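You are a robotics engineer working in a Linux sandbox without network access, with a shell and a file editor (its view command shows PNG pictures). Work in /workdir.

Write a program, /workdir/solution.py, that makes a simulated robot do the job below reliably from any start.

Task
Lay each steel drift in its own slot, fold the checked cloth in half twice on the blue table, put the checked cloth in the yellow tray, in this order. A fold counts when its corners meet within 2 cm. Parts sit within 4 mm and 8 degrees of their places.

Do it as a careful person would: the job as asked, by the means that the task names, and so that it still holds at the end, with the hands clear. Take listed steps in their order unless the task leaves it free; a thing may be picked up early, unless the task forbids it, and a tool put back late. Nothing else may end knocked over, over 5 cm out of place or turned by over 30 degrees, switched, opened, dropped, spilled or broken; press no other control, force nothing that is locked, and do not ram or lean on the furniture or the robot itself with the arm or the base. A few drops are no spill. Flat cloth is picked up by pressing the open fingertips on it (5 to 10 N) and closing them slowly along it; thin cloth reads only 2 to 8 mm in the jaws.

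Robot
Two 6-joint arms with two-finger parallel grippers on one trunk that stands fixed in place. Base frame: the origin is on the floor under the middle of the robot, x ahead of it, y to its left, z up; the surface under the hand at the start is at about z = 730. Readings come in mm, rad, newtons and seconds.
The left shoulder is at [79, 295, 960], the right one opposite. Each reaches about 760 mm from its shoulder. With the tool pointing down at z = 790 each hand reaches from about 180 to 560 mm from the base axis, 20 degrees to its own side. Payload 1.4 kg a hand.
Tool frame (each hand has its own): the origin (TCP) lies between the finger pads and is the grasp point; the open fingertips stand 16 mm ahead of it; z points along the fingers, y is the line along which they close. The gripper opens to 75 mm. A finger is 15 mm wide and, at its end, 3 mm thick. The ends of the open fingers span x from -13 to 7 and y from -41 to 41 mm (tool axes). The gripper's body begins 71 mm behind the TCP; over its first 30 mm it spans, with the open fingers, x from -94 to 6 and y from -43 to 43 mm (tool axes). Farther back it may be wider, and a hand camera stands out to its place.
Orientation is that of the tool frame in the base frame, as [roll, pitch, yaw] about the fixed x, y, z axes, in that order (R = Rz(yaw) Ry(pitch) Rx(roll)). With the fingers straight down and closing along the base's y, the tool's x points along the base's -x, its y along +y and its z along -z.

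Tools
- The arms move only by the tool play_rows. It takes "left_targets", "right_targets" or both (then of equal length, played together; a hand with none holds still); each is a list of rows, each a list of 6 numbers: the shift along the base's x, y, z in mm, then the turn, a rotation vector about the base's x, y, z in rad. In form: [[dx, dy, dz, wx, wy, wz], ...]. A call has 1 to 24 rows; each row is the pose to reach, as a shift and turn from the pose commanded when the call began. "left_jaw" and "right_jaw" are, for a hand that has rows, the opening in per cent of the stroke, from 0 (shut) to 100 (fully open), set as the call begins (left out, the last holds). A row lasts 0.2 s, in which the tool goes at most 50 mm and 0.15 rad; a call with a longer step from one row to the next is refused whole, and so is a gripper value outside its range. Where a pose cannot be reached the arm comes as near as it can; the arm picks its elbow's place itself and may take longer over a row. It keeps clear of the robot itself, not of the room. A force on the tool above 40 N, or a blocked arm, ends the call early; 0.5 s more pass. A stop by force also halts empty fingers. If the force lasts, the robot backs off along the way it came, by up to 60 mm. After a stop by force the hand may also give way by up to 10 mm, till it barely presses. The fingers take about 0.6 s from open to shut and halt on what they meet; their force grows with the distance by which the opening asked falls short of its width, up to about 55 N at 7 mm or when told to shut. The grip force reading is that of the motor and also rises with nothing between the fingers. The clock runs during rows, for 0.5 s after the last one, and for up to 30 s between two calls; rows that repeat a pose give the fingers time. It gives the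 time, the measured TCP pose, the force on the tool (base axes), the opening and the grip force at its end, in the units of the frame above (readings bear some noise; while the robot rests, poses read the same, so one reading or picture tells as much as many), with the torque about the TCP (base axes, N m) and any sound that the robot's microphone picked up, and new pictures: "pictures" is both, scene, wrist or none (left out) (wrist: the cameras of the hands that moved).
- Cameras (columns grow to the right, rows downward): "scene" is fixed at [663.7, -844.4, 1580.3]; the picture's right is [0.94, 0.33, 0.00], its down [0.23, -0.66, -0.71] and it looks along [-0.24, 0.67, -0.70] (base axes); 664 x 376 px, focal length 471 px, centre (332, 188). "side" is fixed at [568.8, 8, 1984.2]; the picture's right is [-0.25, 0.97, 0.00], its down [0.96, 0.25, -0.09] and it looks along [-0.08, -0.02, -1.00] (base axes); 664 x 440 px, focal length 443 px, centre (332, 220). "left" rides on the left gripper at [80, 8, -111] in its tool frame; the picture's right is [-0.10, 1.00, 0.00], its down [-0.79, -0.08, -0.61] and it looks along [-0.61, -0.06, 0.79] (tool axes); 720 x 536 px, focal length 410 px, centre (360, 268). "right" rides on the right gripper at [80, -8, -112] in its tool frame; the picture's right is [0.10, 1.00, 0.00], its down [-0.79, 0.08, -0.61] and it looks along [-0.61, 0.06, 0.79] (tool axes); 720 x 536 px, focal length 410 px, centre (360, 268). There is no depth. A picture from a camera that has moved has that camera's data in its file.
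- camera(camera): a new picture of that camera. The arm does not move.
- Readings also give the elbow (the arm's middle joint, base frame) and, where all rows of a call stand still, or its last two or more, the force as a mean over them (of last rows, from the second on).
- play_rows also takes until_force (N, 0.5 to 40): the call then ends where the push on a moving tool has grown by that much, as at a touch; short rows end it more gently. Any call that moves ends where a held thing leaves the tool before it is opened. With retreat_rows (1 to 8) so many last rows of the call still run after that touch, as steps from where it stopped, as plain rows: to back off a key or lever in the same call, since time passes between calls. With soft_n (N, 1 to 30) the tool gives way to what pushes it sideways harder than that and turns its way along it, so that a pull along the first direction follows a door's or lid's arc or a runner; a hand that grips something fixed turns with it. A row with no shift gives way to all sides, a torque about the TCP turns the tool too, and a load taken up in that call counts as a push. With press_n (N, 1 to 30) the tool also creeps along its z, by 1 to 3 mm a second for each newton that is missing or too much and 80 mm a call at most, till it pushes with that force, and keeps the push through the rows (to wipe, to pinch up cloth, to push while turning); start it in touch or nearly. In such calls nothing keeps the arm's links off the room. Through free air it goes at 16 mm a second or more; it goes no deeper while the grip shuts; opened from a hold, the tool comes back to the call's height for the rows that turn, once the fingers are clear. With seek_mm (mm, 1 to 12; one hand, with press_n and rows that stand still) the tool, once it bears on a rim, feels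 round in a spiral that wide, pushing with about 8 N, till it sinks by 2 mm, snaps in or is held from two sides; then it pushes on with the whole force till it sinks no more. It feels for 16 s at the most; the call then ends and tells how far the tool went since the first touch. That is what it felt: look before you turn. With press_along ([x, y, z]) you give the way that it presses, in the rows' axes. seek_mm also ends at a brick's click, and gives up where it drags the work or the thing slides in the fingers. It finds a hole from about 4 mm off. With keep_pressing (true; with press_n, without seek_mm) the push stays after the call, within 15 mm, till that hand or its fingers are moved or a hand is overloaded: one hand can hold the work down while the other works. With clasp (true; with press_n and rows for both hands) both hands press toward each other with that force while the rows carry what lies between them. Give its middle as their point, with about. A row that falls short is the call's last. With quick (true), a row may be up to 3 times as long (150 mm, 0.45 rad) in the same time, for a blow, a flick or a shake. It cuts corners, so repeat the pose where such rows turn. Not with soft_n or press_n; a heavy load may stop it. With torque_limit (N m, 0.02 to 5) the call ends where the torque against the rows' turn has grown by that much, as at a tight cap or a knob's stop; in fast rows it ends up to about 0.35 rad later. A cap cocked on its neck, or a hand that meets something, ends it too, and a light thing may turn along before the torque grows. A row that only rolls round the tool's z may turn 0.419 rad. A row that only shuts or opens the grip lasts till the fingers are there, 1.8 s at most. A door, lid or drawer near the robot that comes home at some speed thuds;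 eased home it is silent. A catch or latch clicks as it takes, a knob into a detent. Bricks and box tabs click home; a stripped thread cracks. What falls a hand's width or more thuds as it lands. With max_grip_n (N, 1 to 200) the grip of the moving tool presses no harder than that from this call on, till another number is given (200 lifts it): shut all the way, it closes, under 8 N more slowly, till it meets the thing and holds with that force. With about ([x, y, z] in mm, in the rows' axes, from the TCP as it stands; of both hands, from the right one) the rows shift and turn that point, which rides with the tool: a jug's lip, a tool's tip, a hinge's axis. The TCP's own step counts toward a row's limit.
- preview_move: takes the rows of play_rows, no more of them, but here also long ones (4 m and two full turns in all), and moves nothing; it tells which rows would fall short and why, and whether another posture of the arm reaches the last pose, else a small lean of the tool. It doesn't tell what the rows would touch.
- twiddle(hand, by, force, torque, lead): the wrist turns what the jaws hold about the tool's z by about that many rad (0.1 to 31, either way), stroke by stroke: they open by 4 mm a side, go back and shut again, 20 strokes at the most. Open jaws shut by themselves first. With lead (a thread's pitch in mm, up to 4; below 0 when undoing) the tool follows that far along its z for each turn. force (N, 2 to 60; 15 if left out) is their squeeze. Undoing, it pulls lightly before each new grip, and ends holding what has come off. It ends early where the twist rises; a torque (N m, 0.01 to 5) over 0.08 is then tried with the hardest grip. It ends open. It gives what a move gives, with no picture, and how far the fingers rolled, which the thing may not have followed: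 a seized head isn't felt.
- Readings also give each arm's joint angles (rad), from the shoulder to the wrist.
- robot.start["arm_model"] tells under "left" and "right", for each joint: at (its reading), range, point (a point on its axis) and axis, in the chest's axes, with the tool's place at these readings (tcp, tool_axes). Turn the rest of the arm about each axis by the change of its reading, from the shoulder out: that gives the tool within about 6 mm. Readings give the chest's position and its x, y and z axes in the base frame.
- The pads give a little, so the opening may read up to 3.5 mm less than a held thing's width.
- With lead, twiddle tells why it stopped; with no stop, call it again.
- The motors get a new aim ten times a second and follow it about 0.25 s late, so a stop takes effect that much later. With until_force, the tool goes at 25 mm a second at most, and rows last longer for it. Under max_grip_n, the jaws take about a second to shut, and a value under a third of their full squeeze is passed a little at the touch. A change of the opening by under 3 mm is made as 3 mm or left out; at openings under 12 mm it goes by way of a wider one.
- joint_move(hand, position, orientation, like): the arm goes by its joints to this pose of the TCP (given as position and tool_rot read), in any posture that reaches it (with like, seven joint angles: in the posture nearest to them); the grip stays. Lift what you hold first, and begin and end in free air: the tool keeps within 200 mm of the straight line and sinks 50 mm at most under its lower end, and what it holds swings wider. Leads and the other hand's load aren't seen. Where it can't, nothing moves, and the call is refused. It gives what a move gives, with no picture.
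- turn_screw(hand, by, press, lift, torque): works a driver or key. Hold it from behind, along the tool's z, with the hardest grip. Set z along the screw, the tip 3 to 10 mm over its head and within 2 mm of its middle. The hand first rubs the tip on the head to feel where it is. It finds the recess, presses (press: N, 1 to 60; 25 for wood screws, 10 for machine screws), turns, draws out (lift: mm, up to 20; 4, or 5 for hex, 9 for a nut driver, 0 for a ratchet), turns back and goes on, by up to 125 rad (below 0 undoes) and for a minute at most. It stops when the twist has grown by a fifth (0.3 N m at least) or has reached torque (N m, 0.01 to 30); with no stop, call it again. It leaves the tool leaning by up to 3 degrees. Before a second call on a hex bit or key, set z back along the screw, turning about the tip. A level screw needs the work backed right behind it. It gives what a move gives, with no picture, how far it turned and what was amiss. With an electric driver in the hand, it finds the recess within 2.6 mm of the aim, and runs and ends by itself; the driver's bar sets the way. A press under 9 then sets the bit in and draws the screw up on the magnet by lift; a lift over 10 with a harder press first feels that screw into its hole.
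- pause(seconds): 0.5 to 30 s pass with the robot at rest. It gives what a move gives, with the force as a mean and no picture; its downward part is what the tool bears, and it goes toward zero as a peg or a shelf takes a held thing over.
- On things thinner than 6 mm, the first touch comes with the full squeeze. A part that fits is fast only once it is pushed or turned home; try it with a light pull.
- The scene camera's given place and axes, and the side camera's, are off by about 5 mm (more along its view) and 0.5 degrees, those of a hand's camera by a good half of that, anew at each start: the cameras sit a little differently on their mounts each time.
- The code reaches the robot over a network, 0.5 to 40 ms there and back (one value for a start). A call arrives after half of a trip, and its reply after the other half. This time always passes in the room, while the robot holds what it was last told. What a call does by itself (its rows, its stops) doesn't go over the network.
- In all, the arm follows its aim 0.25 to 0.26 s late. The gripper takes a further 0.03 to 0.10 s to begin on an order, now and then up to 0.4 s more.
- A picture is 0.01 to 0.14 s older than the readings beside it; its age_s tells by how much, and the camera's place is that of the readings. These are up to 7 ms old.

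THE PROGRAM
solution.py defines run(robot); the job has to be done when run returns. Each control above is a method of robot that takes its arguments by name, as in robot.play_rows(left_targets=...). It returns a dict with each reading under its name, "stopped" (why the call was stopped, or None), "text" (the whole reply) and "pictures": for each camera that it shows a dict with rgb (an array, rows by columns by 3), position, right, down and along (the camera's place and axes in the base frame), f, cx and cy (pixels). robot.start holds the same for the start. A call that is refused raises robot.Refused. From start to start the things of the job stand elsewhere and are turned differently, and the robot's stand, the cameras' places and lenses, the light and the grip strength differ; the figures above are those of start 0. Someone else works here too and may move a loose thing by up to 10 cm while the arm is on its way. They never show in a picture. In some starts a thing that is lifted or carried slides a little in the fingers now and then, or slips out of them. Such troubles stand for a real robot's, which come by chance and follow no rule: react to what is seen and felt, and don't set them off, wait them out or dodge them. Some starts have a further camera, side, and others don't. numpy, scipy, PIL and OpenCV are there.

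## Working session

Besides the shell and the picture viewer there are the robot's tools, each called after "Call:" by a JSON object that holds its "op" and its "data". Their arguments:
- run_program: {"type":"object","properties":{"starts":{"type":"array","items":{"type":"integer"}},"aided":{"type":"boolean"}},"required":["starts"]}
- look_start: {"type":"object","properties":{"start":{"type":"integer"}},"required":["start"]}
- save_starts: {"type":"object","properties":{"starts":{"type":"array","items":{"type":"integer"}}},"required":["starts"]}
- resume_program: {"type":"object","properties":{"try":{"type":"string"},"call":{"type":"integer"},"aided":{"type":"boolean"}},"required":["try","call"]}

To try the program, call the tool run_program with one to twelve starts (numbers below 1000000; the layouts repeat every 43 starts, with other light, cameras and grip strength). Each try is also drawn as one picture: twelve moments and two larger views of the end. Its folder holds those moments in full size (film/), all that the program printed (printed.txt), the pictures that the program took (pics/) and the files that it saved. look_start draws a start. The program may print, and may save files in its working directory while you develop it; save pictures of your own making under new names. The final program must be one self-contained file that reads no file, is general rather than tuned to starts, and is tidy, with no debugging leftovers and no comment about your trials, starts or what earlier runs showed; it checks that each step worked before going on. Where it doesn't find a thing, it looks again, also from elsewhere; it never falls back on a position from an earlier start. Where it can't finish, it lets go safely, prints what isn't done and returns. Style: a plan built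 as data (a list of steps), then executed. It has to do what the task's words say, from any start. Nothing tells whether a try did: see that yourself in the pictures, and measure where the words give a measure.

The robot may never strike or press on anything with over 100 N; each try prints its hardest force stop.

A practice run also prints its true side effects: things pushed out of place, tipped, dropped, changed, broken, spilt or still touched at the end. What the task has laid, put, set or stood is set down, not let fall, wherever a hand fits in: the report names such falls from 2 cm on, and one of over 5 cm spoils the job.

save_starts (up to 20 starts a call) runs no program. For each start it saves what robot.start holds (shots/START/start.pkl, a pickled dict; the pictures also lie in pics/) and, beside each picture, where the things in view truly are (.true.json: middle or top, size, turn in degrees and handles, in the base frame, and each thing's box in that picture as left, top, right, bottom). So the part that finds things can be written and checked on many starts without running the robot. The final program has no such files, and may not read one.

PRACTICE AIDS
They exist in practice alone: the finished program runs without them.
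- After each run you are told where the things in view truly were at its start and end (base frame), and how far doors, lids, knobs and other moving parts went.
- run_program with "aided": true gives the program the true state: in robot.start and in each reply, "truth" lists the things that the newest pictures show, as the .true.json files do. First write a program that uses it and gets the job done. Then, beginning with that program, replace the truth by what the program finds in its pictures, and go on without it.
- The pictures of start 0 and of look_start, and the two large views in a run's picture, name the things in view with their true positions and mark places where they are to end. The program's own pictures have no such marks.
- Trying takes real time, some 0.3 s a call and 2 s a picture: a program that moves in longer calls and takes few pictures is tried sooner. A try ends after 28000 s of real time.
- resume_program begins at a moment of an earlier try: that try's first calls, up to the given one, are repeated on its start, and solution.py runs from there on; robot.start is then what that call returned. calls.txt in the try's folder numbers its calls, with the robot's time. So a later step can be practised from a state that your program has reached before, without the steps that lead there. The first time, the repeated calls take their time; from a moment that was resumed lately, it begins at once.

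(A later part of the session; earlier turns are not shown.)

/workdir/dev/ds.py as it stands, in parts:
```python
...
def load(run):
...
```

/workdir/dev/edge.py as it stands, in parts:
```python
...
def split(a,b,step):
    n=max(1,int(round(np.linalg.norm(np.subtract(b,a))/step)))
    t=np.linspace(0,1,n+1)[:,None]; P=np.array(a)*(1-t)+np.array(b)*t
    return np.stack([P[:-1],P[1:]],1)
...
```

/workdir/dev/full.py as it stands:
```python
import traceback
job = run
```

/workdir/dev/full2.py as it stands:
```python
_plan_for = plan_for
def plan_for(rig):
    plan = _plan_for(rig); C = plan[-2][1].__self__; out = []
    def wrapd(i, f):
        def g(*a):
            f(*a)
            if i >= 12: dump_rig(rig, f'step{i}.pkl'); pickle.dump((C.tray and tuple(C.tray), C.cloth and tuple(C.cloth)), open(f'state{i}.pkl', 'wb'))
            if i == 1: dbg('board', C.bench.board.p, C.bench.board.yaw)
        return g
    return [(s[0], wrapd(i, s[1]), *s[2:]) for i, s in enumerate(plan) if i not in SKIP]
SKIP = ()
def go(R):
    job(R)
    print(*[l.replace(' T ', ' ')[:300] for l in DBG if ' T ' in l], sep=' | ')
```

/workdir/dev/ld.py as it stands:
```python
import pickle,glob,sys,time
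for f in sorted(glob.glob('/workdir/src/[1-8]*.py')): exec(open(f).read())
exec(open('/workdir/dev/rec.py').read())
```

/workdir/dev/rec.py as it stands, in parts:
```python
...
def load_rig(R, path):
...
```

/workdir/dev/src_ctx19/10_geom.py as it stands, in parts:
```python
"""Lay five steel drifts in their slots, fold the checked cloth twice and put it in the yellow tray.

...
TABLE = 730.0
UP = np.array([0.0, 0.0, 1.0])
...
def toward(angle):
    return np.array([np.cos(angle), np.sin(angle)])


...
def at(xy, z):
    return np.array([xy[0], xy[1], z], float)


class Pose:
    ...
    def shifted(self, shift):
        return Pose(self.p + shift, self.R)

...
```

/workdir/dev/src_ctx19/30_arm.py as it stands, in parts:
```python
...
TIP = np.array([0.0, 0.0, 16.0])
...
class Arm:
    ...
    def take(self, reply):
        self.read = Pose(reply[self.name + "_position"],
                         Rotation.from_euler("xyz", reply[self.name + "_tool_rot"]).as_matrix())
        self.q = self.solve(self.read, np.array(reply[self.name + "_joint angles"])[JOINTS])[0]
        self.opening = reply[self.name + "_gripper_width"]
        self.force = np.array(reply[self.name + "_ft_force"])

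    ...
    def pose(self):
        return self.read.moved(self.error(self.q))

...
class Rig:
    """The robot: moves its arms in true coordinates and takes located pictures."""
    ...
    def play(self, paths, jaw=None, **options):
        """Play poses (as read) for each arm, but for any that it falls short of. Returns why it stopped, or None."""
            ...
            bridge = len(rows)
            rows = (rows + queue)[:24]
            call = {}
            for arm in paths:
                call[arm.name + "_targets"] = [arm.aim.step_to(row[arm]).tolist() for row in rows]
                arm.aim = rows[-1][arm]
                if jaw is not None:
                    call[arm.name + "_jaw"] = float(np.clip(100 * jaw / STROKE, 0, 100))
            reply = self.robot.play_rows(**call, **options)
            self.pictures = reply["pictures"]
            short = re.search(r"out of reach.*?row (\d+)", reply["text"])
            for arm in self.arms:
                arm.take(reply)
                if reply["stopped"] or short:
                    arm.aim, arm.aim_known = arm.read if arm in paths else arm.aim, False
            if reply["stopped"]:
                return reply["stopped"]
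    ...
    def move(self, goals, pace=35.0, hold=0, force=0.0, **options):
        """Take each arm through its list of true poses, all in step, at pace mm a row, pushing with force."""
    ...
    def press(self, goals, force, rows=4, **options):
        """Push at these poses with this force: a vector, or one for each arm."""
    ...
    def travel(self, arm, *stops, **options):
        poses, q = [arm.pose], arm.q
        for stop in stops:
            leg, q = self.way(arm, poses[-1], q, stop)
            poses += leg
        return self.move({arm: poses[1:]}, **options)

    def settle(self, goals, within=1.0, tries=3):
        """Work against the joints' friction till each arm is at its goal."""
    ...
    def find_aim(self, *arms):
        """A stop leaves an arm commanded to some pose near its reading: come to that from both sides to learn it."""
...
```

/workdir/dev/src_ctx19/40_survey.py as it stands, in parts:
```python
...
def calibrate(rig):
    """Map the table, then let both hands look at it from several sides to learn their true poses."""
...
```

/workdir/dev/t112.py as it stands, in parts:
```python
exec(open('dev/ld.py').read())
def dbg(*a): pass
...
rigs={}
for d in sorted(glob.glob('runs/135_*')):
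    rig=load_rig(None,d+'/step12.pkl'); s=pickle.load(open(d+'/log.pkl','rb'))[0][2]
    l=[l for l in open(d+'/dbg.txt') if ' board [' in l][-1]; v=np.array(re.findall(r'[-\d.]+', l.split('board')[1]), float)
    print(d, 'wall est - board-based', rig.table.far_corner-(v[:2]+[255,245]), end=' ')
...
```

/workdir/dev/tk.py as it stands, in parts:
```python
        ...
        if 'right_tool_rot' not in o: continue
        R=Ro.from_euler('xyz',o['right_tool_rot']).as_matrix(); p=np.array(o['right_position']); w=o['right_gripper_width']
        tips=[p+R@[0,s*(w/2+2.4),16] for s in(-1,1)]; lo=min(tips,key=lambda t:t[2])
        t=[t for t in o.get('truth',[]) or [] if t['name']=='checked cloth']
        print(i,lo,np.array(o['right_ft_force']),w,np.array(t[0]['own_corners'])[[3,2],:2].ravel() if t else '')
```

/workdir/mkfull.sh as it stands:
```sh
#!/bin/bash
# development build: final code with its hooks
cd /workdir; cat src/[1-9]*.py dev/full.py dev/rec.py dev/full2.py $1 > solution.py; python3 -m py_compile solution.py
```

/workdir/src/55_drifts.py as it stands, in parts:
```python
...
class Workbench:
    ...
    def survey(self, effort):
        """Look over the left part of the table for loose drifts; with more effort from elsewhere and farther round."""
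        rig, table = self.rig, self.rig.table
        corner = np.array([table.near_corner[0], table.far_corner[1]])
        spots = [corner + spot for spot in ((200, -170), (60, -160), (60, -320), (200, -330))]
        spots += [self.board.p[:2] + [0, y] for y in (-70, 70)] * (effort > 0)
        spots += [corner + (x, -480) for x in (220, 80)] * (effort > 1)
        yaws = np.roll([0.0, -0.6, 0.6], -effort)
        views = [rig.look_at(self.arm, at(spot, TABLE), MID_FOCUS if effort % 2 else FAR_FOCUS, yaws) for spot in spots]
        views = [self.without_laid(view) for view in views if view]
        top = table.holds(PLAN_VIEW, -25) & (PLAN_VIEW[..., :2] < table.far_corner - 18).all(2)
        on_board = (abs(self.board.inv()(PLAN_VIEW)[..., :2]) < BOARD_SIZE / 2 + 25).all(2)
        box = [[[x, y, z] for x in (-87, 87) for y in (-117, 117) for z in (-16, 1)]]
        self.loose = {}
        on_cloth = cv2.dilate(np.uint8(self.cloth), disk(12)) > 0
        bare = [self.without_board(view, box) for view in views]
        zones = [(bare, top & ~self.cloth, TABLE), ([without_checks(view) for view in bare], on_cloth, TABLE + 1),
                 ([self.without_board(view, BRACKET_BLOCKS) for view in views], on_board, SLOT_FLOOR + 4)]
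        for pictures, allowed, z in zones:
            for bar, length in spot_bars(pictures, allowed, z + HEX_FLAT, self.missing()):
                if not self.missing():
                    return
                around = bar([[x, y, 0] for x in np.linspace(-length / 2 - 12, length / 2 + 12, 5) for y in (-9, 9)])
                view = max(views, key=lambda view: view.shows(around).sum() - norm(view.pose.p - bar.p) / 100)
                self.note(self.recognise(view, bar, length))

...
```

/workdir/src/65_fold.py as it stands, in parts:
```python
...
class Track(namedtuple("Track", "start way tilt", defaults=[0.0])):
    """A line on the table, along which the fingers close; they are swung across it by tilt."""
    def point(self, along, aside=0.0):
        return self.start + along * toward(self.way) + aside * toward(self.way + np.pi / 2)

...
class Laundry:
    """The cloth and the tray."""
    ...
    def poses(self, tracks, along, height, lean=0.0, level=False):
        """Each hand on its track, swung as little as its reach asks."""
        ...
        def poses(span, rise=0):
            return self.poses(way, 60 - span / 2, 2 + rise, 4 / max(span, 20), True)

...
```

View /workdir/dev/m1.png

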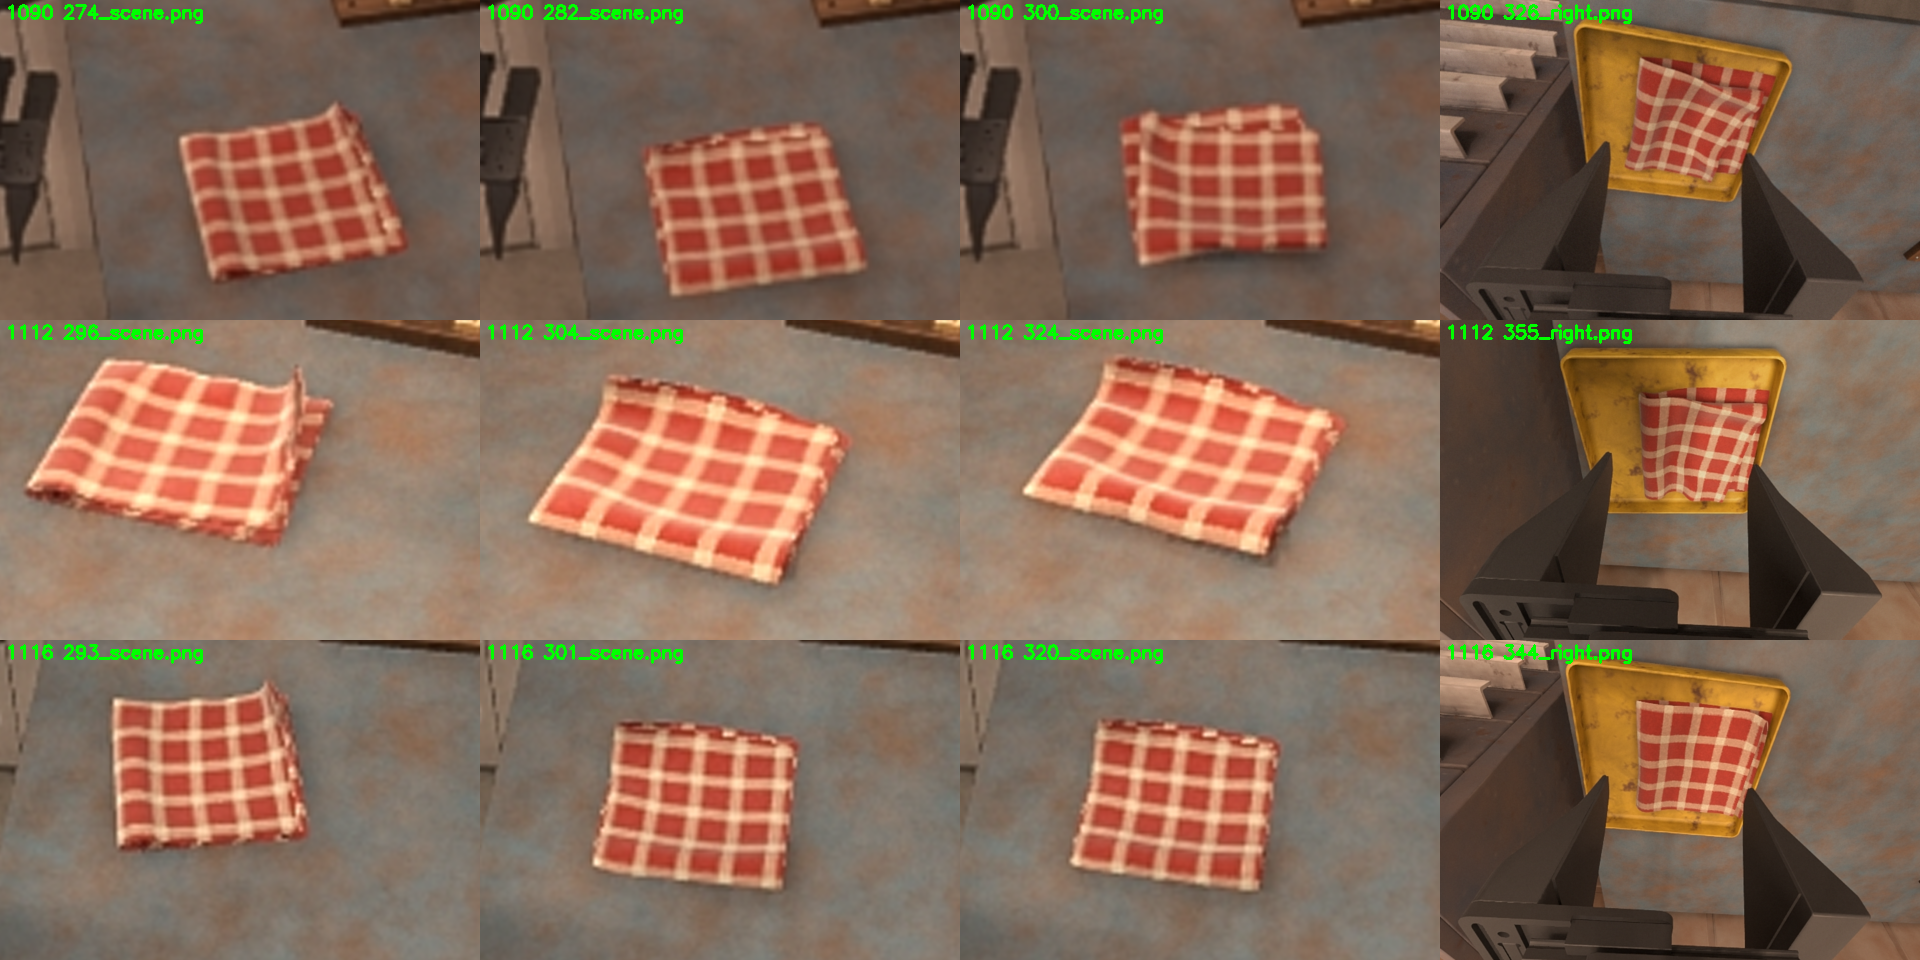

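```bash
cd /workdir && cat > dev/t113.py <<'E'
exec(open('dev/ld.py').read())
def dbg(*a): pass
np.set_printoptions(suppress=True,precision=1,linewidth=200)
import cv2
ims=[];rows=[]
for d in sorted(glob.glob('runs/135_*')+glob.glob('runs/139_*')):
    L=open(d+'/dbg.txt').read().split('\n'); w=[l for l in L if ' t wedged' in l]
    if not w: continue
    n=int(w[0].split()[0]); sh=[l for l in L if ' t shut' in l][0]
    log=pickle.load(open(d+'/log.pkl','rb'))
    f=sorted(glob.glob(d+'/step1[5].pkl')) or sorted(glob.glob(d+'/step*.pkl'))
    rig=load_rig(None,f[-1]); a=rig.right
    tips=[];fz=[]
    for i in range(n-8,n):
        o=log[i][2]
        if 'right_position' not in o or log[i][0]!='play_rows': continue
        a.take(o); t=min(a.pose([TIP+[0,s*27.4,0] for s in (-1,1)]),key=lambda t:t[2]); tips.append(t); fz.append(o['right_ft_force'][2])
    tips=np.array(tips)
    def cl(i):
        for j in range(i,0,-1):
            T=[t for t in log[j][2].get('truth') or [] if t['name']=='checked cloth']
            if T: return np.array(T[0].get('middle',T[0].get('centre')),float)
    rows.append((float(sh.split()[-1]),d[5:],'z',tips[:,2]-730,'y',tips[:,1]-tips[-1,1],'push',(cl(n)-cl(n-9))[:2], 'fz',np.round(fz)))
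    p=log[n][2]['pictures']['right']['rgb'][:,:,::-1]; im=cv2.resize(p[60:460,110:510],(260,260)); cv2.putText(im,d[-3:]+' '+sh.split()[-1],(5,18),0,0.6,(0,255,0),2); ims.append((float(sh.split()[-1]),im))
for r in sorted(rows,key=lambda r:r[0]): print(*r)
ims=[i for _,i in sorted(ims,key=lambda r:r[0])]
while len(ims)%6: ims.append(ims[0]*0)
cv2.imwrite('dev/m1.png',np.vstack([np.hstack(ims[i:i+6]) for i in range(0,len(ims),6)]))
E
time python3 dev/t113.py
```

```text
0.0 135_start322 z [ 8.6 -0.7  1.6  2.8  3.8  4.2  2.4  0.8] y [-43.  -44.7 -39.1 -27.8 -20.5 -14.4  -7.5   0. ] push [ 2. 20.] fz [ 0.  4.  0. -1. -0.  2.  1.  1.]
1.9 135_start321 z [ 7.4 -0.9  2.2  5.6  7.   3.3  3.1  2.8] y [-43.9 -44.9 -38.4 -27.8 -21.4 -15.1  -7.3   0. ] push [ 3. 18.] fz [-0.  3.  0. -0.  1.  1.  2.  2.]
2.3 139_start476 z [ 8.  -2.1  0.4  2.1  3.4  5.7  2.8  0.3] y [-43.7 -45.  -37.1 -27.5 -20.7 -13.8  -7.    0. ] push [ 4. 21.] fz [ 0.  2. -0.  0. -0.  0.  1.  1.]
3.1 139_start505 z [9.4 0.  0.7 1.4 1.6 1.5 1.3 1.3] y [-41.3 -42.3 -34.7 -28.3 -19.9 -13.8  -6.3   0. ] push [ 2. 21.] fz [-1.  4. -1. -2. -1. -1. -1. -0.]
3.5 135_start328 z [ 8.7 -0.2  1.4  1.   1.5  1.6  2.   2.3] y [-41.2 -43.3 -36.9 -29.2 -21.2 -14.3  -6.    0. ] push [ 1. 18.] fz [-0.  3. -0. -1. -0.  0. -2. -0.]
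3.5 135_start358 z [7.4 0.5 1.9 1.1 1.3 1.3 2.6 3.5] y [-41.9 -42.1 -35.1 -27.4 -20.4 -19.   -7.1   0. ] push [ 2. 19.] fz [1. 4. 1. 1. 0. 0. 0. 0.]
3.7 135_start327 z [8.4 0.2 0.4 0.6 1.  1.1 0.9 1. ] y [-41.4 -41.7 -37.1 -33.9 -28.9 -19.9  -0.5   0. ] push [ 0. 18.] fz [-0.  2.  2.  5.  0.  2.  1. -0.]
3.7 139_start473 z [ 8.3 -1.2  1.6  2.2  2.6  2.6  3.   3.2] y [-41.4 -42.5 -35.8 -27.3 -19.6 -13.   -6.6   0. ] push [ 4. 23.] fz [ 1.  2. -1. -1. -1. -0.  1.  0.]
3.8 135_start325 z [7.8 0.5 0.6 0.8 1.  0.9 1.6 2. ] y [-42.2 -43.9 -40.4 -24.4 -20.8 -14.2  -6.5   0. ] push [ 2. 22.] fz [-0.  4.  2.  2.  0.  0.  0.  0.]
3.8 139_start496 z [7.3 1.3 2.5 2.4 2.4 2.4 2.3 1.9] y [-39.1 -39.3 -34.5 -27.1 -18.4  -9.5  -6.3   0. ] push [0. 4.] fz [ 0.  3. -0.  0.  0.  0.  0. -0.]
3.9 135_start344 z [ 9.  -0.6  0.8  0.7  0.5  0.7  0.6  1. ] y [-42.3 -42.9 -36.1 -28.2 -22.1 -13.6  -7.    0. ] push [ 1. 23.] fz [-0.  3. -1. -0. -0. -1. -0. -1.]
4.3 135_start357 z [10.3 -0.4  1.2  1.6  1.8  2.   2.6  2.6] y [-41.6 -43.5 -36.6 -27.8 -20.9 -14.   -6.4   0. ] push [1. 8.] fz [-1.  3. -1. -1. -1. -1. -0.  0.]
4.3 135_start360 z [ 7.3 -1.6  0.4  0.4  2.2  3.   3.2 -0.4] y [-42.  -43.2 -36.2 -27.6 -20.7 -12.7  -5.8   0. ] push [ 2. 16.] fz [-1.  2. -0. -0. -0. -0.  1.  1.]
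4.4 135_start323 z [7.6 0.1 1.  1.  1.1 1.1 1.1 1.1] y [-42.3 -42.5 -38.5 -25.9 -19.7 -12.9  -6.3   0. ] push [0. 5.] fz [ 1.  3.  1. -0. -0. -1. -1. -1.]
4.4 139_start490 z [7.7 1.4 1.3 2.6 3.6 4.1 3.9 2.4] y [-41.4 -42.5 -38.2 -35.8 -20.1 -12.4  -6.6   0. ] push [-1.  6.] fz [-0.  5.  4. -0.  1.  0.  1.  0.]
4.4 139_start510 z [7.8 1.4 1.9 2.  2.3 2.4 2.2 2.9] y [-34.6 -35.9 -29.5 -20.6 -11.9  -4.6  -3.1   0. ] push [0. 1.] fz [-1.  3.  2.  4.  2.  1.  2. -0.]
4.5 135_start326 z [7.9 2.5 3.8 3.6 3.7 3.6 3.4 3.3] y [-44.3 -45.1 -41.  -29.4 -24.6 -14.3 -12.    0. ] push [-1. 12.] fz [ 1.  4.  1.  0.  1.  1. -0.  1.]
4.6 135_start319 z [8.9 1.  1.3 1.7 1.6 1.6 1.8 1.7] y [-42.6 -43.3 -39.4 -35.7 -24.4 -12.7  -7.3   0. ] push [-1.  9.] fz [ 0.  3.  2.  0.  0.  0. -2. -0.]
real	0m3.823s
user	0m2.325s
sys	0m1.233s
```

View /workdir/dev/m1.png

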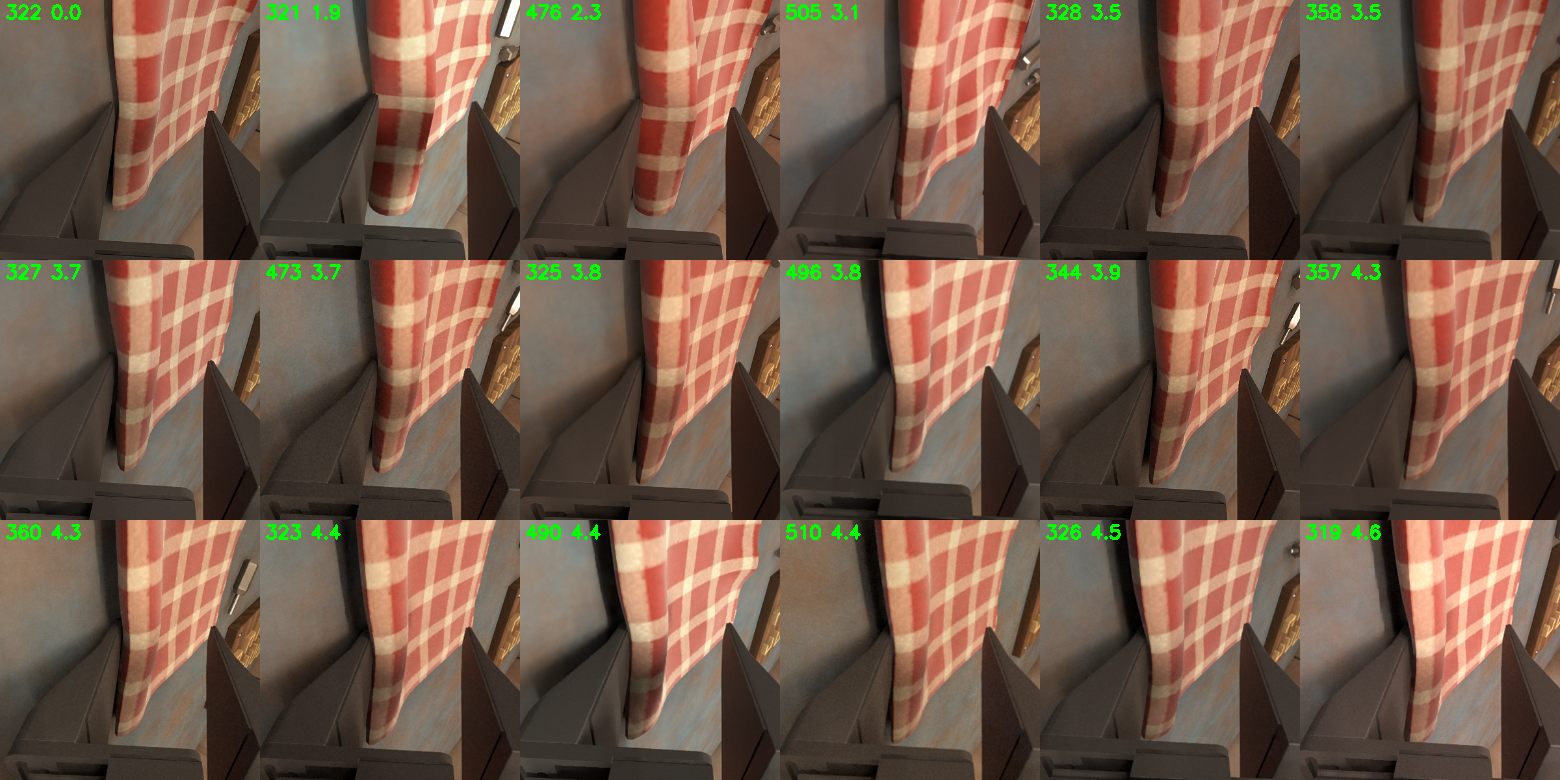

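```bash
cd /workdir && cat > dev/x9.py <<'E'
def go(R):
    rig = Rig(R); calibrate(rig); C = Laundry(rig, None); arm = rig.right
    lean, span = 0.96, 50
    ahead, rise = span / 2 * np.cos(lean), (span / 2 + 3) * np.sin(lean)
    def lower_tip():
        return min(arm.pose([TIP + [0, side * (span / 2 + 2.4), 0] for side in (-1, 1)]), key=lambda tip: tip[2])
    out = []; first = True
    for x, y in ((385, -60), (370, -120), (390, 0)):
        for v in 'ABCD':
            track = Track(np.array([x, y + 0.]), np.pi / 2); way = {arm: track}
            try:
                if first: rig.travel(arm, C.poses(way, -25, 90, 0.3, True)[arm], jaw=span, max_grip_n=200); first = False
                C.go(way, (ahead - 25, rise + 25, lean, True), (ahead - 22, rise + 8, lean, True), hold=1, pace=20)
                rig.settle(C.poses(way, ahead - 22, rise + 8, lean, True), 1.5, 1)
                rig.press(C.poses(way, ahead - 22, rise, lean, True), -2 * UP)
                touch = lower_tip()[2]; zs = []; ys = []; stops = 0
                level = touch + (0.6 if v == 'D' else 1.3)
                if v == 'A': C.go(way, (ahead - 16, rise + 2, lean, True), hold=1)
                else: C.go(way, (ahead - 16, rise + touch - TABLE + (0 if v == 'D' else 0.7), lean, True), hold=1)
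                for along in (-9, -2, 5, 12, 19):
                    tip = lower_tip(); zs.append(tip[2] - touch); ys.append(tip[1] - y)
                    step = toward(track.way) * ((track.point(along) - tip[:2]) @ toward(track.way))
                    if v in 'AB': s = rig.play({arm: [arm.aim.shifted(at(step, 0.8 * (level - tip[2])))] * 2}, until_force=12)
                    else: s = rig.move({arm: [arm.pose.shifted(at(step, level - tip[2]))]}, hold=1, until_force=12)
                    stops += bool(s)
                tip = lower_tip(); zs.append(tip[2] - touch); ys.append(tip[1] - y)
                out.append((v, x, y, touch - TABLE, zs, ys, stops))
                rig.play({arm: [arm.aim.shifted([0, -8, 15])]})
                if stops: rig.play({arm: [arm.aim.shifted([0, 0, 25])]}); rig.find_aim(arm)
            except Trouble as e: dbg('trouble', e)
    pickle.dump(out, open('wedge.pkl', 'wb'))
E
./mkfull.sh dev/x9.py; sed -n 243,262p runs/140_start1090/calls.txt | tr '\n' ' '
```

```text
243 447.2 s play_rows 244 449.4 s play_rows 245 451.9 s play_rows 246 451.9 s camera 247 455.8 s play_rows 248 458.1 s play_rows 249 459.7 s play_rows 250 460.9 s play_rows 251 462.0 s play_rows 252 463.1 s play_rows 253 464.1 s play_rows 254 465.1 s play_rows 255 466.1 s play_rows 256 467.6 s play_rows 257 468.8 s play_rows 258 470.1 s play_rows 259 472.7 s play_rows 260 475.3 s play_rows 261 476.0 s play_rows 262 479.2 s play_rows 
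```

Call:
{"op": "run_program", "data": {"starts": [528,549,555,571,592,598,614,635], "aided": true}}

```text
start 528: the program ran to its end; ended at 213 s after 160 calls; force stops 0; side effects: none; picture: runs/141_start528/film.png
truly, at the start (base frame, mm): long drift middle [437.0, 168.0, 738.0], turned -92.0 degrees; medium drift middle [354.0, 342.0, 738.0], turned -85.0 degrees; short drift middle [444.0, 367.0, 738.0], turned -108.0 degrees; stubby drift middle [500.0, 348.0, 738.0], turned 96.0 degrees; tiny drift middle [512.0, 120.0, 738.0], turned -132.0 degrees; checked cloth middle [602.0, -88.0, 731.0], its own corners [[433.0, 55.0, 731.0], [459.0, -252.0, 731.0], [774.0, -231.0, 731.0], [747.0, 83.0, 731.0]], 100% lying open; blue table top [595.0, -15.0, 730.0], turned -90.0 degrees; yellow tray top [562.0, -370.0, 734.0], turned -92.0 degrees
truly, at the end (base frame, mm): long drift middle [437.0, 168.0, 738.0], turned -92.0 degrees; medium drift middle [354.0, 342.0, 738.0], turned -85.0 degrees; short drift middle [444.0, 367.0, 738.0], turned -108.0 degrees; stubby drift middle [500.0, 348.0, 738.0], turned 96.0 degrees; tiny drift middle [512.0, 120.0, 738.0], turned -132.0 degrees; checked cloth middle [602.0, -88.0, 731.0], its own corners [[433.0, 55.0, 731.0], [459.0, -252.0, 731.0], [774.0, -231.0, 731.0], [747.0, 83.0, 731.0]], 100% lying open; blue table top [595.0, -15.0, 730.0], turned -90.0 degrees; yellow tray top [562.0, -370.0, 734.0], turned -92.0 degrees; yellow tray middle [562.0, -370.0, 745.0], turned -92.0 degrees; door middle [-149.0, 522.0, 999.0], turned to 0.0 degrees (shut 0.0, open 100.0)
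truly, parts that move: door turns from 0 (shut) to 100 (open) degrees: 0 at the start, 0 to 0 on the way, 0 at the end
  28  2 (right hand): the force on the tool changed by as much as w
  60  1 (right hand): the force on the tool changed by as much as w
  102  1 (right hand): the force on the tool changed by as much as w

start 549: the program ran to its end; ended at 206 s after 155 calls; force stops 0; side effects: none; picture: runs/141_start549/film.png
truly, at the start (base frame, mm): long drift middle [395.0, 266.0, 738.0], turned -91.0 degrees; medium drift middle [386.0, 436.0, 738.0], turned 67.0 degrees; short drift middle [496.0, 245.0, 738.0], turned -88.0 degrees; stubby drift middle [335.0, 284.0, 738.0], turned 84.0 degrees; tiny drift middle [487.0, 463.0, 738.0], turned -118.0 degrees; checked cloth middle [586.0, 34.0, 731.0], its own corners [[435.0, 196.0, 731.0], [427.0, -120.0, 731.0], [740.0, -128.0, 731.0], [750.0, 187.0, 731.0]], 100% lying open; blue table top [595.0, 85.0, 730.0], turned -90.0 degrees; yellow tray top [474.0, -305.0, 734.0], turned -86.0 degrees; yellow tray middle [474.0, -305.0, 745.0], turned -86.0 degrees
truly, at the end (base frame, mm): long drift middle [395.0, 266.0, 738.0], turned -91.0 degrees; medium drift middle [386.0, 436.0, 738.0], turned 67.0 degrees; short drift middle [496.0, 245.0, 738.0], turned -88.0 degrees; stubby drift middle [335.0, 284.0, 738.0], turned 84.0 degrees; tiny drift middle [487.0, 463.0, 738.0], turned -118.0 degrees; checked cloth middle [586.0, 34.0, 731.0], its own corners [[435.0, 196.0, 731.0], [427.0, -120.0, 731.0], [740.0, -128.0, 731.0], [750.0, 187.0, 731.0]], 100% lying open; blue table top [595.0, 85.0, 730.0], turned -90.0 degrees; yellow tray top [475.0, -269.0, 734.0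], turned -89.0 degrees; yellow tray middle [475.0, -269.0, 745.0], turned -89.0 degrees
  38  2 (right hand): the force on the tool changed by as much as w
  108  1 (right hand): the force on the tool changed by as much as w
  121  1 (right hand): the force on the tool changed by as much as w

start 555: the program ran to its end; ended at 205 s after 152 calls; force stops 0; side effects: none; picture: runs/141_start555/film.png
truly, at the start (base frame, mm): long drift middle [409.0, 303.0, 738.0], turned -87.0 degrees; medium drift middle [454.0, 397.0, 738.0], turned -86.0 degrees; short drift middle [362.0, 357.0, 738.0], turned -83.0 degrees; stubby drift middle [501.0, 365.0, 738.0], turned -80.0 degrees; tiny drift middle [521.0, 165.0, 738.0], turned -79.0 degrees; checked cloth middle [580.0, -30.0, 731.0], its own corners [[409.0, 111.0, 731.0], [442.0, -203.0, 731.0], [755.0, -171.0, 731.0], [722.0, 143.0, 731.0]], 100% lying open; blue table top [595.0, 35.0, 730.0], turned -90.0 degrees; yellow tray top [592.0, -336.0, 734.0], turned -89.0 degrees
truly, at the end (base frame, mm): long drift middle [409.0, 303.0, 738.0], turned -87.0 degrees; medium drift middle [454.0, 397.0, 738.0], turned -86.0 degrees; short drift middle [362.0, 357.0, 738.0], turned -83.0 degrees; stubby drift middle [501.0, 365.0, 738.0], turned -80.0 degrees; tiny drift middle [521.0, 165.0, 738.0], turned -79.0 degrees; checked cloth middle [580.0, -30.0, 731.0], its own corners [[409.0, 111.0, 731.0], [442.0, -203.0, 731.0], [755.0, -171.0, 731.0], [722.0, 143.0, 731.0]], 100% lying open; blue table top [595.0, 35.0, 730.0], turned -90.0 degrees; yellow tray top [592.0, -336.0, 734.0], turned -89.0 degrees; yellow tray middle [592.0, -336.0, 745.0], turned -89.0 degrees
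  36  1 (right hand): the force on the tool changed by as much as w
  58  1 (right hand): the force on the tool changed by as much as w
  104  2 (right hand): the force on the tool changed by as much as w

start 571: the program ran to its end; ended at 210 s after 158 calls; force stops 2, the hardest at 40 N; side effects: none; picture: runs/141_start571/film.png
truly, at the start (base frame, mm): long drift middle [437.0, 168.0, 738.0], turned -92.0 degrees; medium drift middle [354.0, 342.0, 738.0], turned -85.0 degrees; short drift middle [444.0, 367.0, 738.0], turned -108.0 degrees; stubby drift middle [500.0, 348.0, 738.0], turned 96.0 degrees; tiny drift middle [512.0, 120.0, 738.0], turned -132.0 degrees; checked cloth middle [602.0, -88.0, 731.0], its own corners [[433.0, 55.0, 731.0], [459.0, -252.0, 731.0], [774.0, -231.0, 731.0], [747.0, 83.0, 731.0]], 100% lying open; blue table top [595.0, -15.0, 730.0], turned -90.0 degrees; yellow tray top [562.0, -370.0, 734.0], turned -92.0 degrees
truly, at the end (base frame, mm): long drift middle [437.0, 168.0, 738.0], turned -92.0 degrees; medium drift middle [354.0, 342.0, 738.0], turned -85.0 degrees; short drift middle [444.0, 367.0, 738.0], turned -108.0 degrees; stubby drift middle [500.0, 348.0, 738.0], turned 96.0 degrees; tiny drift middle [512.0, 120.0, 738.0], turned -132.0 degrees; checked cloth middle [602.0, -88.0, 731.0], its own corners [[433.0, 55.0, 731.0], [459.0, -252.0, 731.0], [774.0, -231.0, 731.0], [747.0, 83.0, 731.0]], 100% lying open; blue table top [595.0, -15.0, 730.0], turned -90.0 degrees; yellow tray top [562.0, -370.0, 734.0], turned -92.0 degrees; yellow tray middle [562.0, -370.0, 745.0], turned -92.0 degrees; door middle [-149.0, 522.0, 999.0], turned to 0.0 degrees (shut 0.0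, open 100.0)
truly, parts that move: door turns from 0 (shut) to 100 (open) degrees: 0 at the start, 0 to 0 on the way, 0 at the end
  37  2 (right hand): the force on the tool changed by as much as w
  50  2 (right hand): the force on the tool changed by as much as w
  62  2 (right hand): the force on the tool changed by as much as w

start 592: the program ran to its end; ended at 212 s after 159 calls; force stops 0; side effects: none; picture: runs/141_start592/film.png
truly, at the start (base frame, mm): long drift middle [395.0, 266.0, 738.0], turned -91.0 degrees; medium drift middle [386.0, 436.0, 738.0], turned 67.0 degrees; short drift middle [496.0, 245.0, 738.0], turned -88.0 degrees; stubby drift middle [335.0, 284.0, 738.0], turned 84.0 degrees; tiny drift middle [487.0, 463.0, 738.0], turned -118.0 degrees; checked cloth middle [586.0, 34.0, 731.0], its own corners [[435.0, 196.0, 731.0], [427.0, -120.0, 731.0], [740.0, -128.0, 731.0], [750.0, 187.0, 731.0]], 100% lying open; blue table top [595.0, 85.0, 730.0], turned -90.0 degrees; yellow tray top [474.0, -305.0, 734.0], turned -86.0 degrees; yellow tray middle [474.0, -305.0, 745.0], turned -86.0 degrees
truly, at the end (base frame, mm): long drift middle [395.0, 266.0, 738.0], turned -91.0 degrees; medium drift middle [386.0, 436.0, 738.0], turned 67.0 degrees; short drift middle [496.0, 245.0, 738.0], turned -88.0 degrees; stubby drift middle [335.0, 284.0, 738.0], turned 84.0 degrees; tiny drift middle [487.0, 463.0, 738.0], turned -118.0 degrees; checked cloth middle [586.0, 34.0, 731.0], its own corners [[435.0, 196.0, 731.0], [427.0, -120.0, 731.0], [740.0, -128.0, 731.0], [750.0, 187.0, 731.0]], 100% lying open; blue table top [595.0, 85.0, 730.0], turned -90.0 degrees; yellow tray top [469.0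, -271.0, 734.0], turned -87.0 degrees; yellow tray middle [469.0, -271.0, 745.0], turned -87.0 degrees
  26  2 (right hand): the force on the tool changed by as much as w
  39  1 (right hand): the force on the tool changed by as much as w
  51  2 (right hand): the force on the tool changed by as much as w

start 598: the program ran to its end; ended at 202 s after 156 calls; force stops 0; side effects: none; picture: runs/141_start598/film.png
truly, at the start (base frame, mm): long drift middle [409.0, 303.0, 738.0], turned -87.0 degrees; medium drift middle [454.0, 397.0, 738.0], turned -86.0 degrees; short drift middle [362.0, 357.0, 738.0], turned -83.0 degrees; stubby drift middle [501.0, 365.0, 738.0], turned -80.0 degrees; tiny drift middle [521.0, 165.0, 738.0], turned -79.0 degrees; checked cloth middle [580.0, -30.0, 731.0], its own corners [[409.0, 111.0, 731.0], [442.0, -203.0, 731.0], [755.0, -171.0, 731.0], [722.0, 143.0, 731.0]], 100% lying open; blue table top [595.0, 35.0, 730.0], turned -90.0 degrees; yellow tray top [592.0, -336.0, 734.0], turned -89.0 degrees
truly, at the end (base frame, mm): long drift middle [409.0, 303.0, 738.0], turned -87.0 degrees; medium drift middle [454.0, 397.0, 738.0], turned -86.0 degrees; short drift middle [362.0, 357.0, 738.0], turned -83.0 degrees; stubby drift middle [501.0, 365.0, 738.0], turned -80.0 degrees; tiny drift middle [521.0, 165.0, 738.0], turned -79.0 degrees; checked cloth middle [580.0, -30.0, 731.0], its own corners [[409.0, 111.0, 731.0], [442.0, -203.0, 731.0], [755.0, -171.0, 731.0], [722.0, 143.0, 731.0]], 100% lying open; blue table top [595.0, 35.0, 730.0], turned -90.0 degrees; yellow tray top [592.0, -336.0, 734.0], turned -89.0 degrees; yellow tray middle [592.0, -336.0, 745.0], turned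 -89.0 degrees
  29  1 (right hand): the force on the tool changed by as much as w
  41  2 (right hand): the force on the tool changed by as much as w
  122  2 (right hand): the force on the tool changed by as much as w

start 614: the program ran to its end; ended at 220 s after 163 calls; force stops 0; side effects: none; picture: runs/141_start614/film.png
truly, at the start (base frame, mm): long drift middle [437.0, 169.0, 738.0], turned -92.0 degrees; medium drift middle [354.0, 342.0, 738.0], turned -85.0 degrees; short drift middle [444.0, 367.0, 738.0], turned -108.0 degrees; stubby drift middle [500.0, 348.0, 738.0], turned 96.0 degrees; tiny drift middle [512.0, 120.0, 738.0], turned -132.0 degrees; checked cloth middle [602.0, -88.0, 731.0], its own corners [[433.0, 55.0, 731.0], [459.0, -252.0, 731.0], [774.0, -231.0, 731.0], [747.0, 84.0, 731.0]], 100% lying open; blue table top [595.0, -15.0, 730.0], turned -90.0 degrees; yellow tray top [562.0, -369.0, 734.0], turned -92.0 degrees; yellow tray middle [562.0, -369.0, 745.0], turned -92.0 degrees
truly, at the end (base frame, mm): long drift middle [437.0, 169.0, 738.0], turned -92.0 degrees; medium drift middle [354.0, 342.0, 738.0], turned -85.0 degrees; short drift middle [444.0, 367.0, 738.0], turned -108.0 degrees; stubby drift middle [500.0, 348.0, 738.0], turned 96.0 degrees; tiny drift middle [512.0, 120.0, 738.0], turned -132.0 degrees; checked cloth middle [602.0, -88.0, 731.0], its own corners [[433.0, 55.0, 731.0], [459.0, -252.0, 731.0], [774.0, -231.0, 731.0], [747.0, 84.0, 731.0]], 100% lying open; blue table top [595.0, -15.0, 730.0], turned -90.0 degrees; yellow tray top [562.0, -369.0, 734.0], turned -92.0 degrees; yellow tray middle [562.0, -369.0, 745.0], turned -92.0 degrees; door middle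 [-149.0, 522.0, 999.0], turned to 0.0 degrees (shut 0.0, open 100.0)
truly, parts that move: door turns from 0 (shut) to 100 (open) degrees: 0 at the start, 0 to 0 on the way, 0 at the end
  28  2 (right hand): the force on the tool changed by as much as w
  61  2 (right hand): the force on the tool changed by as much as w
  74  1 (right hand): the force on the tool changed by as much as w

start 635: the program ran to its end; ended at 195 s after 148 calls; force stops 0; side effects: none; picture: runs/141_start635/film.png
truly, at the start (base frame, mm): long drift middle [395.0, 266.0, 738.0], turned -91.0 degrees; medium drift middle [386.0, 436.0, 738.0], turned 67.0 degrees; short drift middle [496.0, 245.0, 738.0], turned -88.0 degrees; stubby drift middle [335.0, 284.0, 738.0], turned 84.0 degrees; tiny drift middle [487.0, 463.0, 738.0], turned -118.0 degrees; checked cloth middle [586.0, 34.0, 731.0], its own corners [[435.0, 196.0, 731.0], [427.0, -120.0, 731.0], [740.0, -128.0, 731.0], [750.0, 187.0, 731.0]], 100% lying open; blue table top [595.0, 85.0, 730.0], turned -90.0 degrees; yellow tray top [474.0, -305.0, 734.0], turned -86.0 degrees; yellow tray middle [474.0, -305.0, 745.0], turned -86.0 degrees
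truly, at the end (base frame, mm): long drift middle [395.0, 266.0, 738.0], turned -91.0 degrees; medium drift middle [386.0, 436.0, 738.0], turned 67.0 degrees; short drift middle [496.0, 245.0, 738.0], turned -88.0 degrees; stubby drift middle [335.0, 284.0, 738.0], turned 84.0 degrees; tiny drift middle [487.0, 463.0, 738.0], turned -118.0 degrees; checked cloth middle [586.0, 34.0, 731.0], its own corners [[435.0, 196.0, 731.0], [427.0, -120.0, 731.0], [740.0, -128.0, 731.0], [750.0, 187.0, 731.0]], 100% lying open; blue table top [595.0, 85.0, 730.0], turned -90.0 degrees; yellow tray top [472.0, -274.0, 734.0], turned -90.0 degrees; yellow tray middle [472.0, -274.0, 745.0], turned -90.0 degrees
  122  2 (right hand): the force on the tool changed by as much as w
  131  1 (right hand): the force on the tool changed by as much as w
```

```bash
cd /workdir && cp dev/final_v4.py solution.py; python3 - <<'E'
import pickle,glob,numpy as np
np.set_printoptions(suppress=True,precision=1,linewidth=200)
A=[(d[-13:-10],)+r for d in sorted(glob.glob('runs/141_*/wedge.pkl')) for r in pickle.load(open(d,'rb'))]
for v in 'ABCD':
    R=[r for r in A if r[1]==v]; mx=np.array([max(r[5][1:5]) for r in R]); 
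    print(v,len(R),'max rise',np.sort(mx),'\n  stops',sum(r[7] for r in R),'in',sum(r[7]>0 for r in R),'end y',np.sort([r[6][-1] for r in R]).round())
for v in 'AC':
  for r in A:
    if r[1]==v and (r[7] or max(r[5])>3): print(r[0],r[1],r[2],r[3],round(r[4],1),np.array(r[5]),np.array(r[6]).round(),r[7])
E
grep -h odd runs/141_start571/dbg.txt | cut -c1-100
```

```text
A 24 max rise [-1.6 -0.8 -0.6  0.6  1.1  1.1  1.4  1.5  2.2  2.3  2.4  2.4  2.5  2.5  2.8  3.   3.1  3.5  3.6  3.7  4.2  5.3  5.5  6.8] 
  stops 10 in 10 end y [17. 18. 18. 18. 18. 19. 19. 19. 19. 19. 19. 19. 19. 19. 19. 19. 19. 19. 19. 19. 20. 20. 20. 21.]
B 24 max rise [1.  1.2 1.4 1.4 1.4 1.6 1.7 1.8 2.1 2.2 2.4 2.4 2.7 2.8 3.  3.  3.  3.  3.1 3.1 3.4 3.5 3.6 3.7] 
  stops 12 in 12 end y [15. 16. 18. 18. 18. 18. 18. 18. 19. 19. 19. 19. 19. 19. 19. 19. 19. 20. 20. 20. 20. 20. 20. 21.]
C 24 max rise [0.7 1.3 1.4 1.5 1.5 1.6 1.6 1.6 1.6 1.7 1.7 1.7 1.7 1.7 1.9 1.9 1.9 2.2 2.2 2.3 2.3 2.3 2.4 2.6] 
  stops 10 in 10 end y [18. 18. 18. 18. 19. 19. 19. 19. 19. 19. 19. 19. 19. 19. 19. 19. 20. 20. 20. 20. 20. 20. 21. 21.]
D 24 max rise [0.5 0.7 0.7 0.8 0.9 0.9 0.9 1.  1.1 1.1 1.1 1.2 1.2 1.2 1.3 1.4 1.5 1.5 1.6 1.6 1.8 1.8 1.9 2.6] 
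  stops 14 in 13 end y [16. 16. 18. 18. 18. 18. 18. 18. 19. 19. 19. 19. 19. 19. 20. 20. 20. 20. 20. 20. 20. 21. 21. 21.]
528 A 385 -60 0.9 [0.5 1.1 2.4 1.8 1.  1.1] [-22. -20.  -2.   5.  11.  19.] 1
528 A 390 0 0.7 [0.6 1.  2.  2.2 1.7 1.4] [-22. -17.  -5.   5.  12.  19.] 1
549 A 385 -60 -0.2 [0.8 1.1 1.5 2.2 3.1 3.7] [-19.  -9.  -3.   5.  13.  19.] 0
549 A 390 0 0.3 [0.4 0.8 4.2 1.2 0.9 1.4] [-23. -22.  -3.   4.  12.  19.] 1
555 A 385 -60 -0.4 [2.5 3.9 5.3 4.2 1.  1.1] [-18.  -8.  -1.   5.  11.  20.] 0
555 A 370 -120 -0.3 [2.6 3.  3.1 3.6 3.2 3.5] [-18.  -8.  -3.   6.  12.  19.] 0
571 A 390 0 0.4 [0.6 1.  3.5 1.6 1.4 1.1] [-23. -19.  -4.   6.  11.  19.] 1
592 A 385 -60 1.2 [0.  1.  2.8 2.6 1.7 1.2] [-23. -21.  -2.   5.  12.  19.] 1
592 A 390 0 1.8 [0.2 0.9 3.7 1.6 2.3 1.1] [-22. -20.  -3.   5.  13.  18.] 1
598 A 385 -60 0.9 [-0.2  0.1  1.1  3.   1.5  1.2] [-18. -16. -15.   5.  11.  19.] 1
614 A 385 -60 2.4 [0.4 1.6 2.3 1.4 1.5 1.3] [-21. -17.  -3.   5.  11.  20.] 1
614 A 370 -120 2.6 [0.5 1.4 1.2 1.1 1.2 1.4] [-23. -21.  -2.   1.  14.  19.] 1
614 A 390 0 2.8 [0.2 1.2 2.5 1.5 1.3 1.4] [-22. -21.  -4.   6.  10.  20.] 1
635 A 385 -60 -2.2 [2.7 4.2 5.2 5.5 3.  0.7] [-18.  -9.  -1.   5.  13.  18.] 0
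635 A 390 0 -2.0 [4.3 5.2 6.8 0.8 2.5 1.2] [-17.  -9.  -1.   4.  12.  19.] 0
528 C 390 0 0.8 [0.3 1.1 1.1 1.5 1.3 0.7] [-19. -17.  -3.   6.  13.  19.] 1
549 C 390 0 0.2 [0.3 0.7 1.  1.  1.5 1.4] [-18. -16.  -1.   6.  13.  20.] 1
555 C 390 0 -0.0 [0.3 0.8 0.8 1.7 1.5 1.2] [-22. -18.  -5.   6.  13.  19.] 1
571 C 385 -60 0.5 [0.5 1.2 1.1 1.1 1.7 0.9] [-22. -18.  -3.   5.  13.  18.] 1
571 C 390 0 0.7 [0.2 1.4 1.  1.1 1.7 0.9] [-20. -15.  -3.   5.  12.  19.] 1
592 C 385 -60 1.2 [0.1 0.6 0.5 1.9 1.5 1. ] [-22. -21.  -2.   6.  13.  18.] 1
592 C 370 -120 21.5 [4.2 2.3 0.9 1.1 1.3 0.5] [-13. -10.  -2.   5.  12.  19.] 0
592 C 390 0 1.8 [0.5 1.  1.2 2.2 1.  1.1] [-22. -21.  -2.   6.  11.  20.] 1
598 C 390 0 0.7 [0.3 1.3 0.9 1.7 1.2 1.2] [-21. -16.  -4.   6.  12.  18.] 1
614 C 390 0 2.7 [0.5 1.7 1.2 1.4 1.6 1.2] [-20. -18.  -5.   7.  12.  19.] 1
635 C 390 0 -2.0 [0.4 1.  0.6 0.8 1.4 2.4] [-22. -20.  -3.   5.  12.  20.] 1
37 odd stopped in row 2 (right hand): the force on the tool changed by as much as was asked; the com
50 odd stopped in row 2 (right hand): the force on the tool changed by as much as was asked; the com
62 odd stopped in row 2 (right hand): the force on the tool changed by as much as was asked; the com
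113 odd stopped in row 1 (right hand): the force on the tool changed by as much as was asked; the co
125 odd stopped in row 2 (right hand): the force on the tool passed its limit at 40 N (the readings 
138 odd stopped in row 1 (right hand): the force on the tool passed its limit at 40 N (the readings 
150 odd stopped in row 1 (right hand): the force on the tool changed by as much as was asked; the co
```

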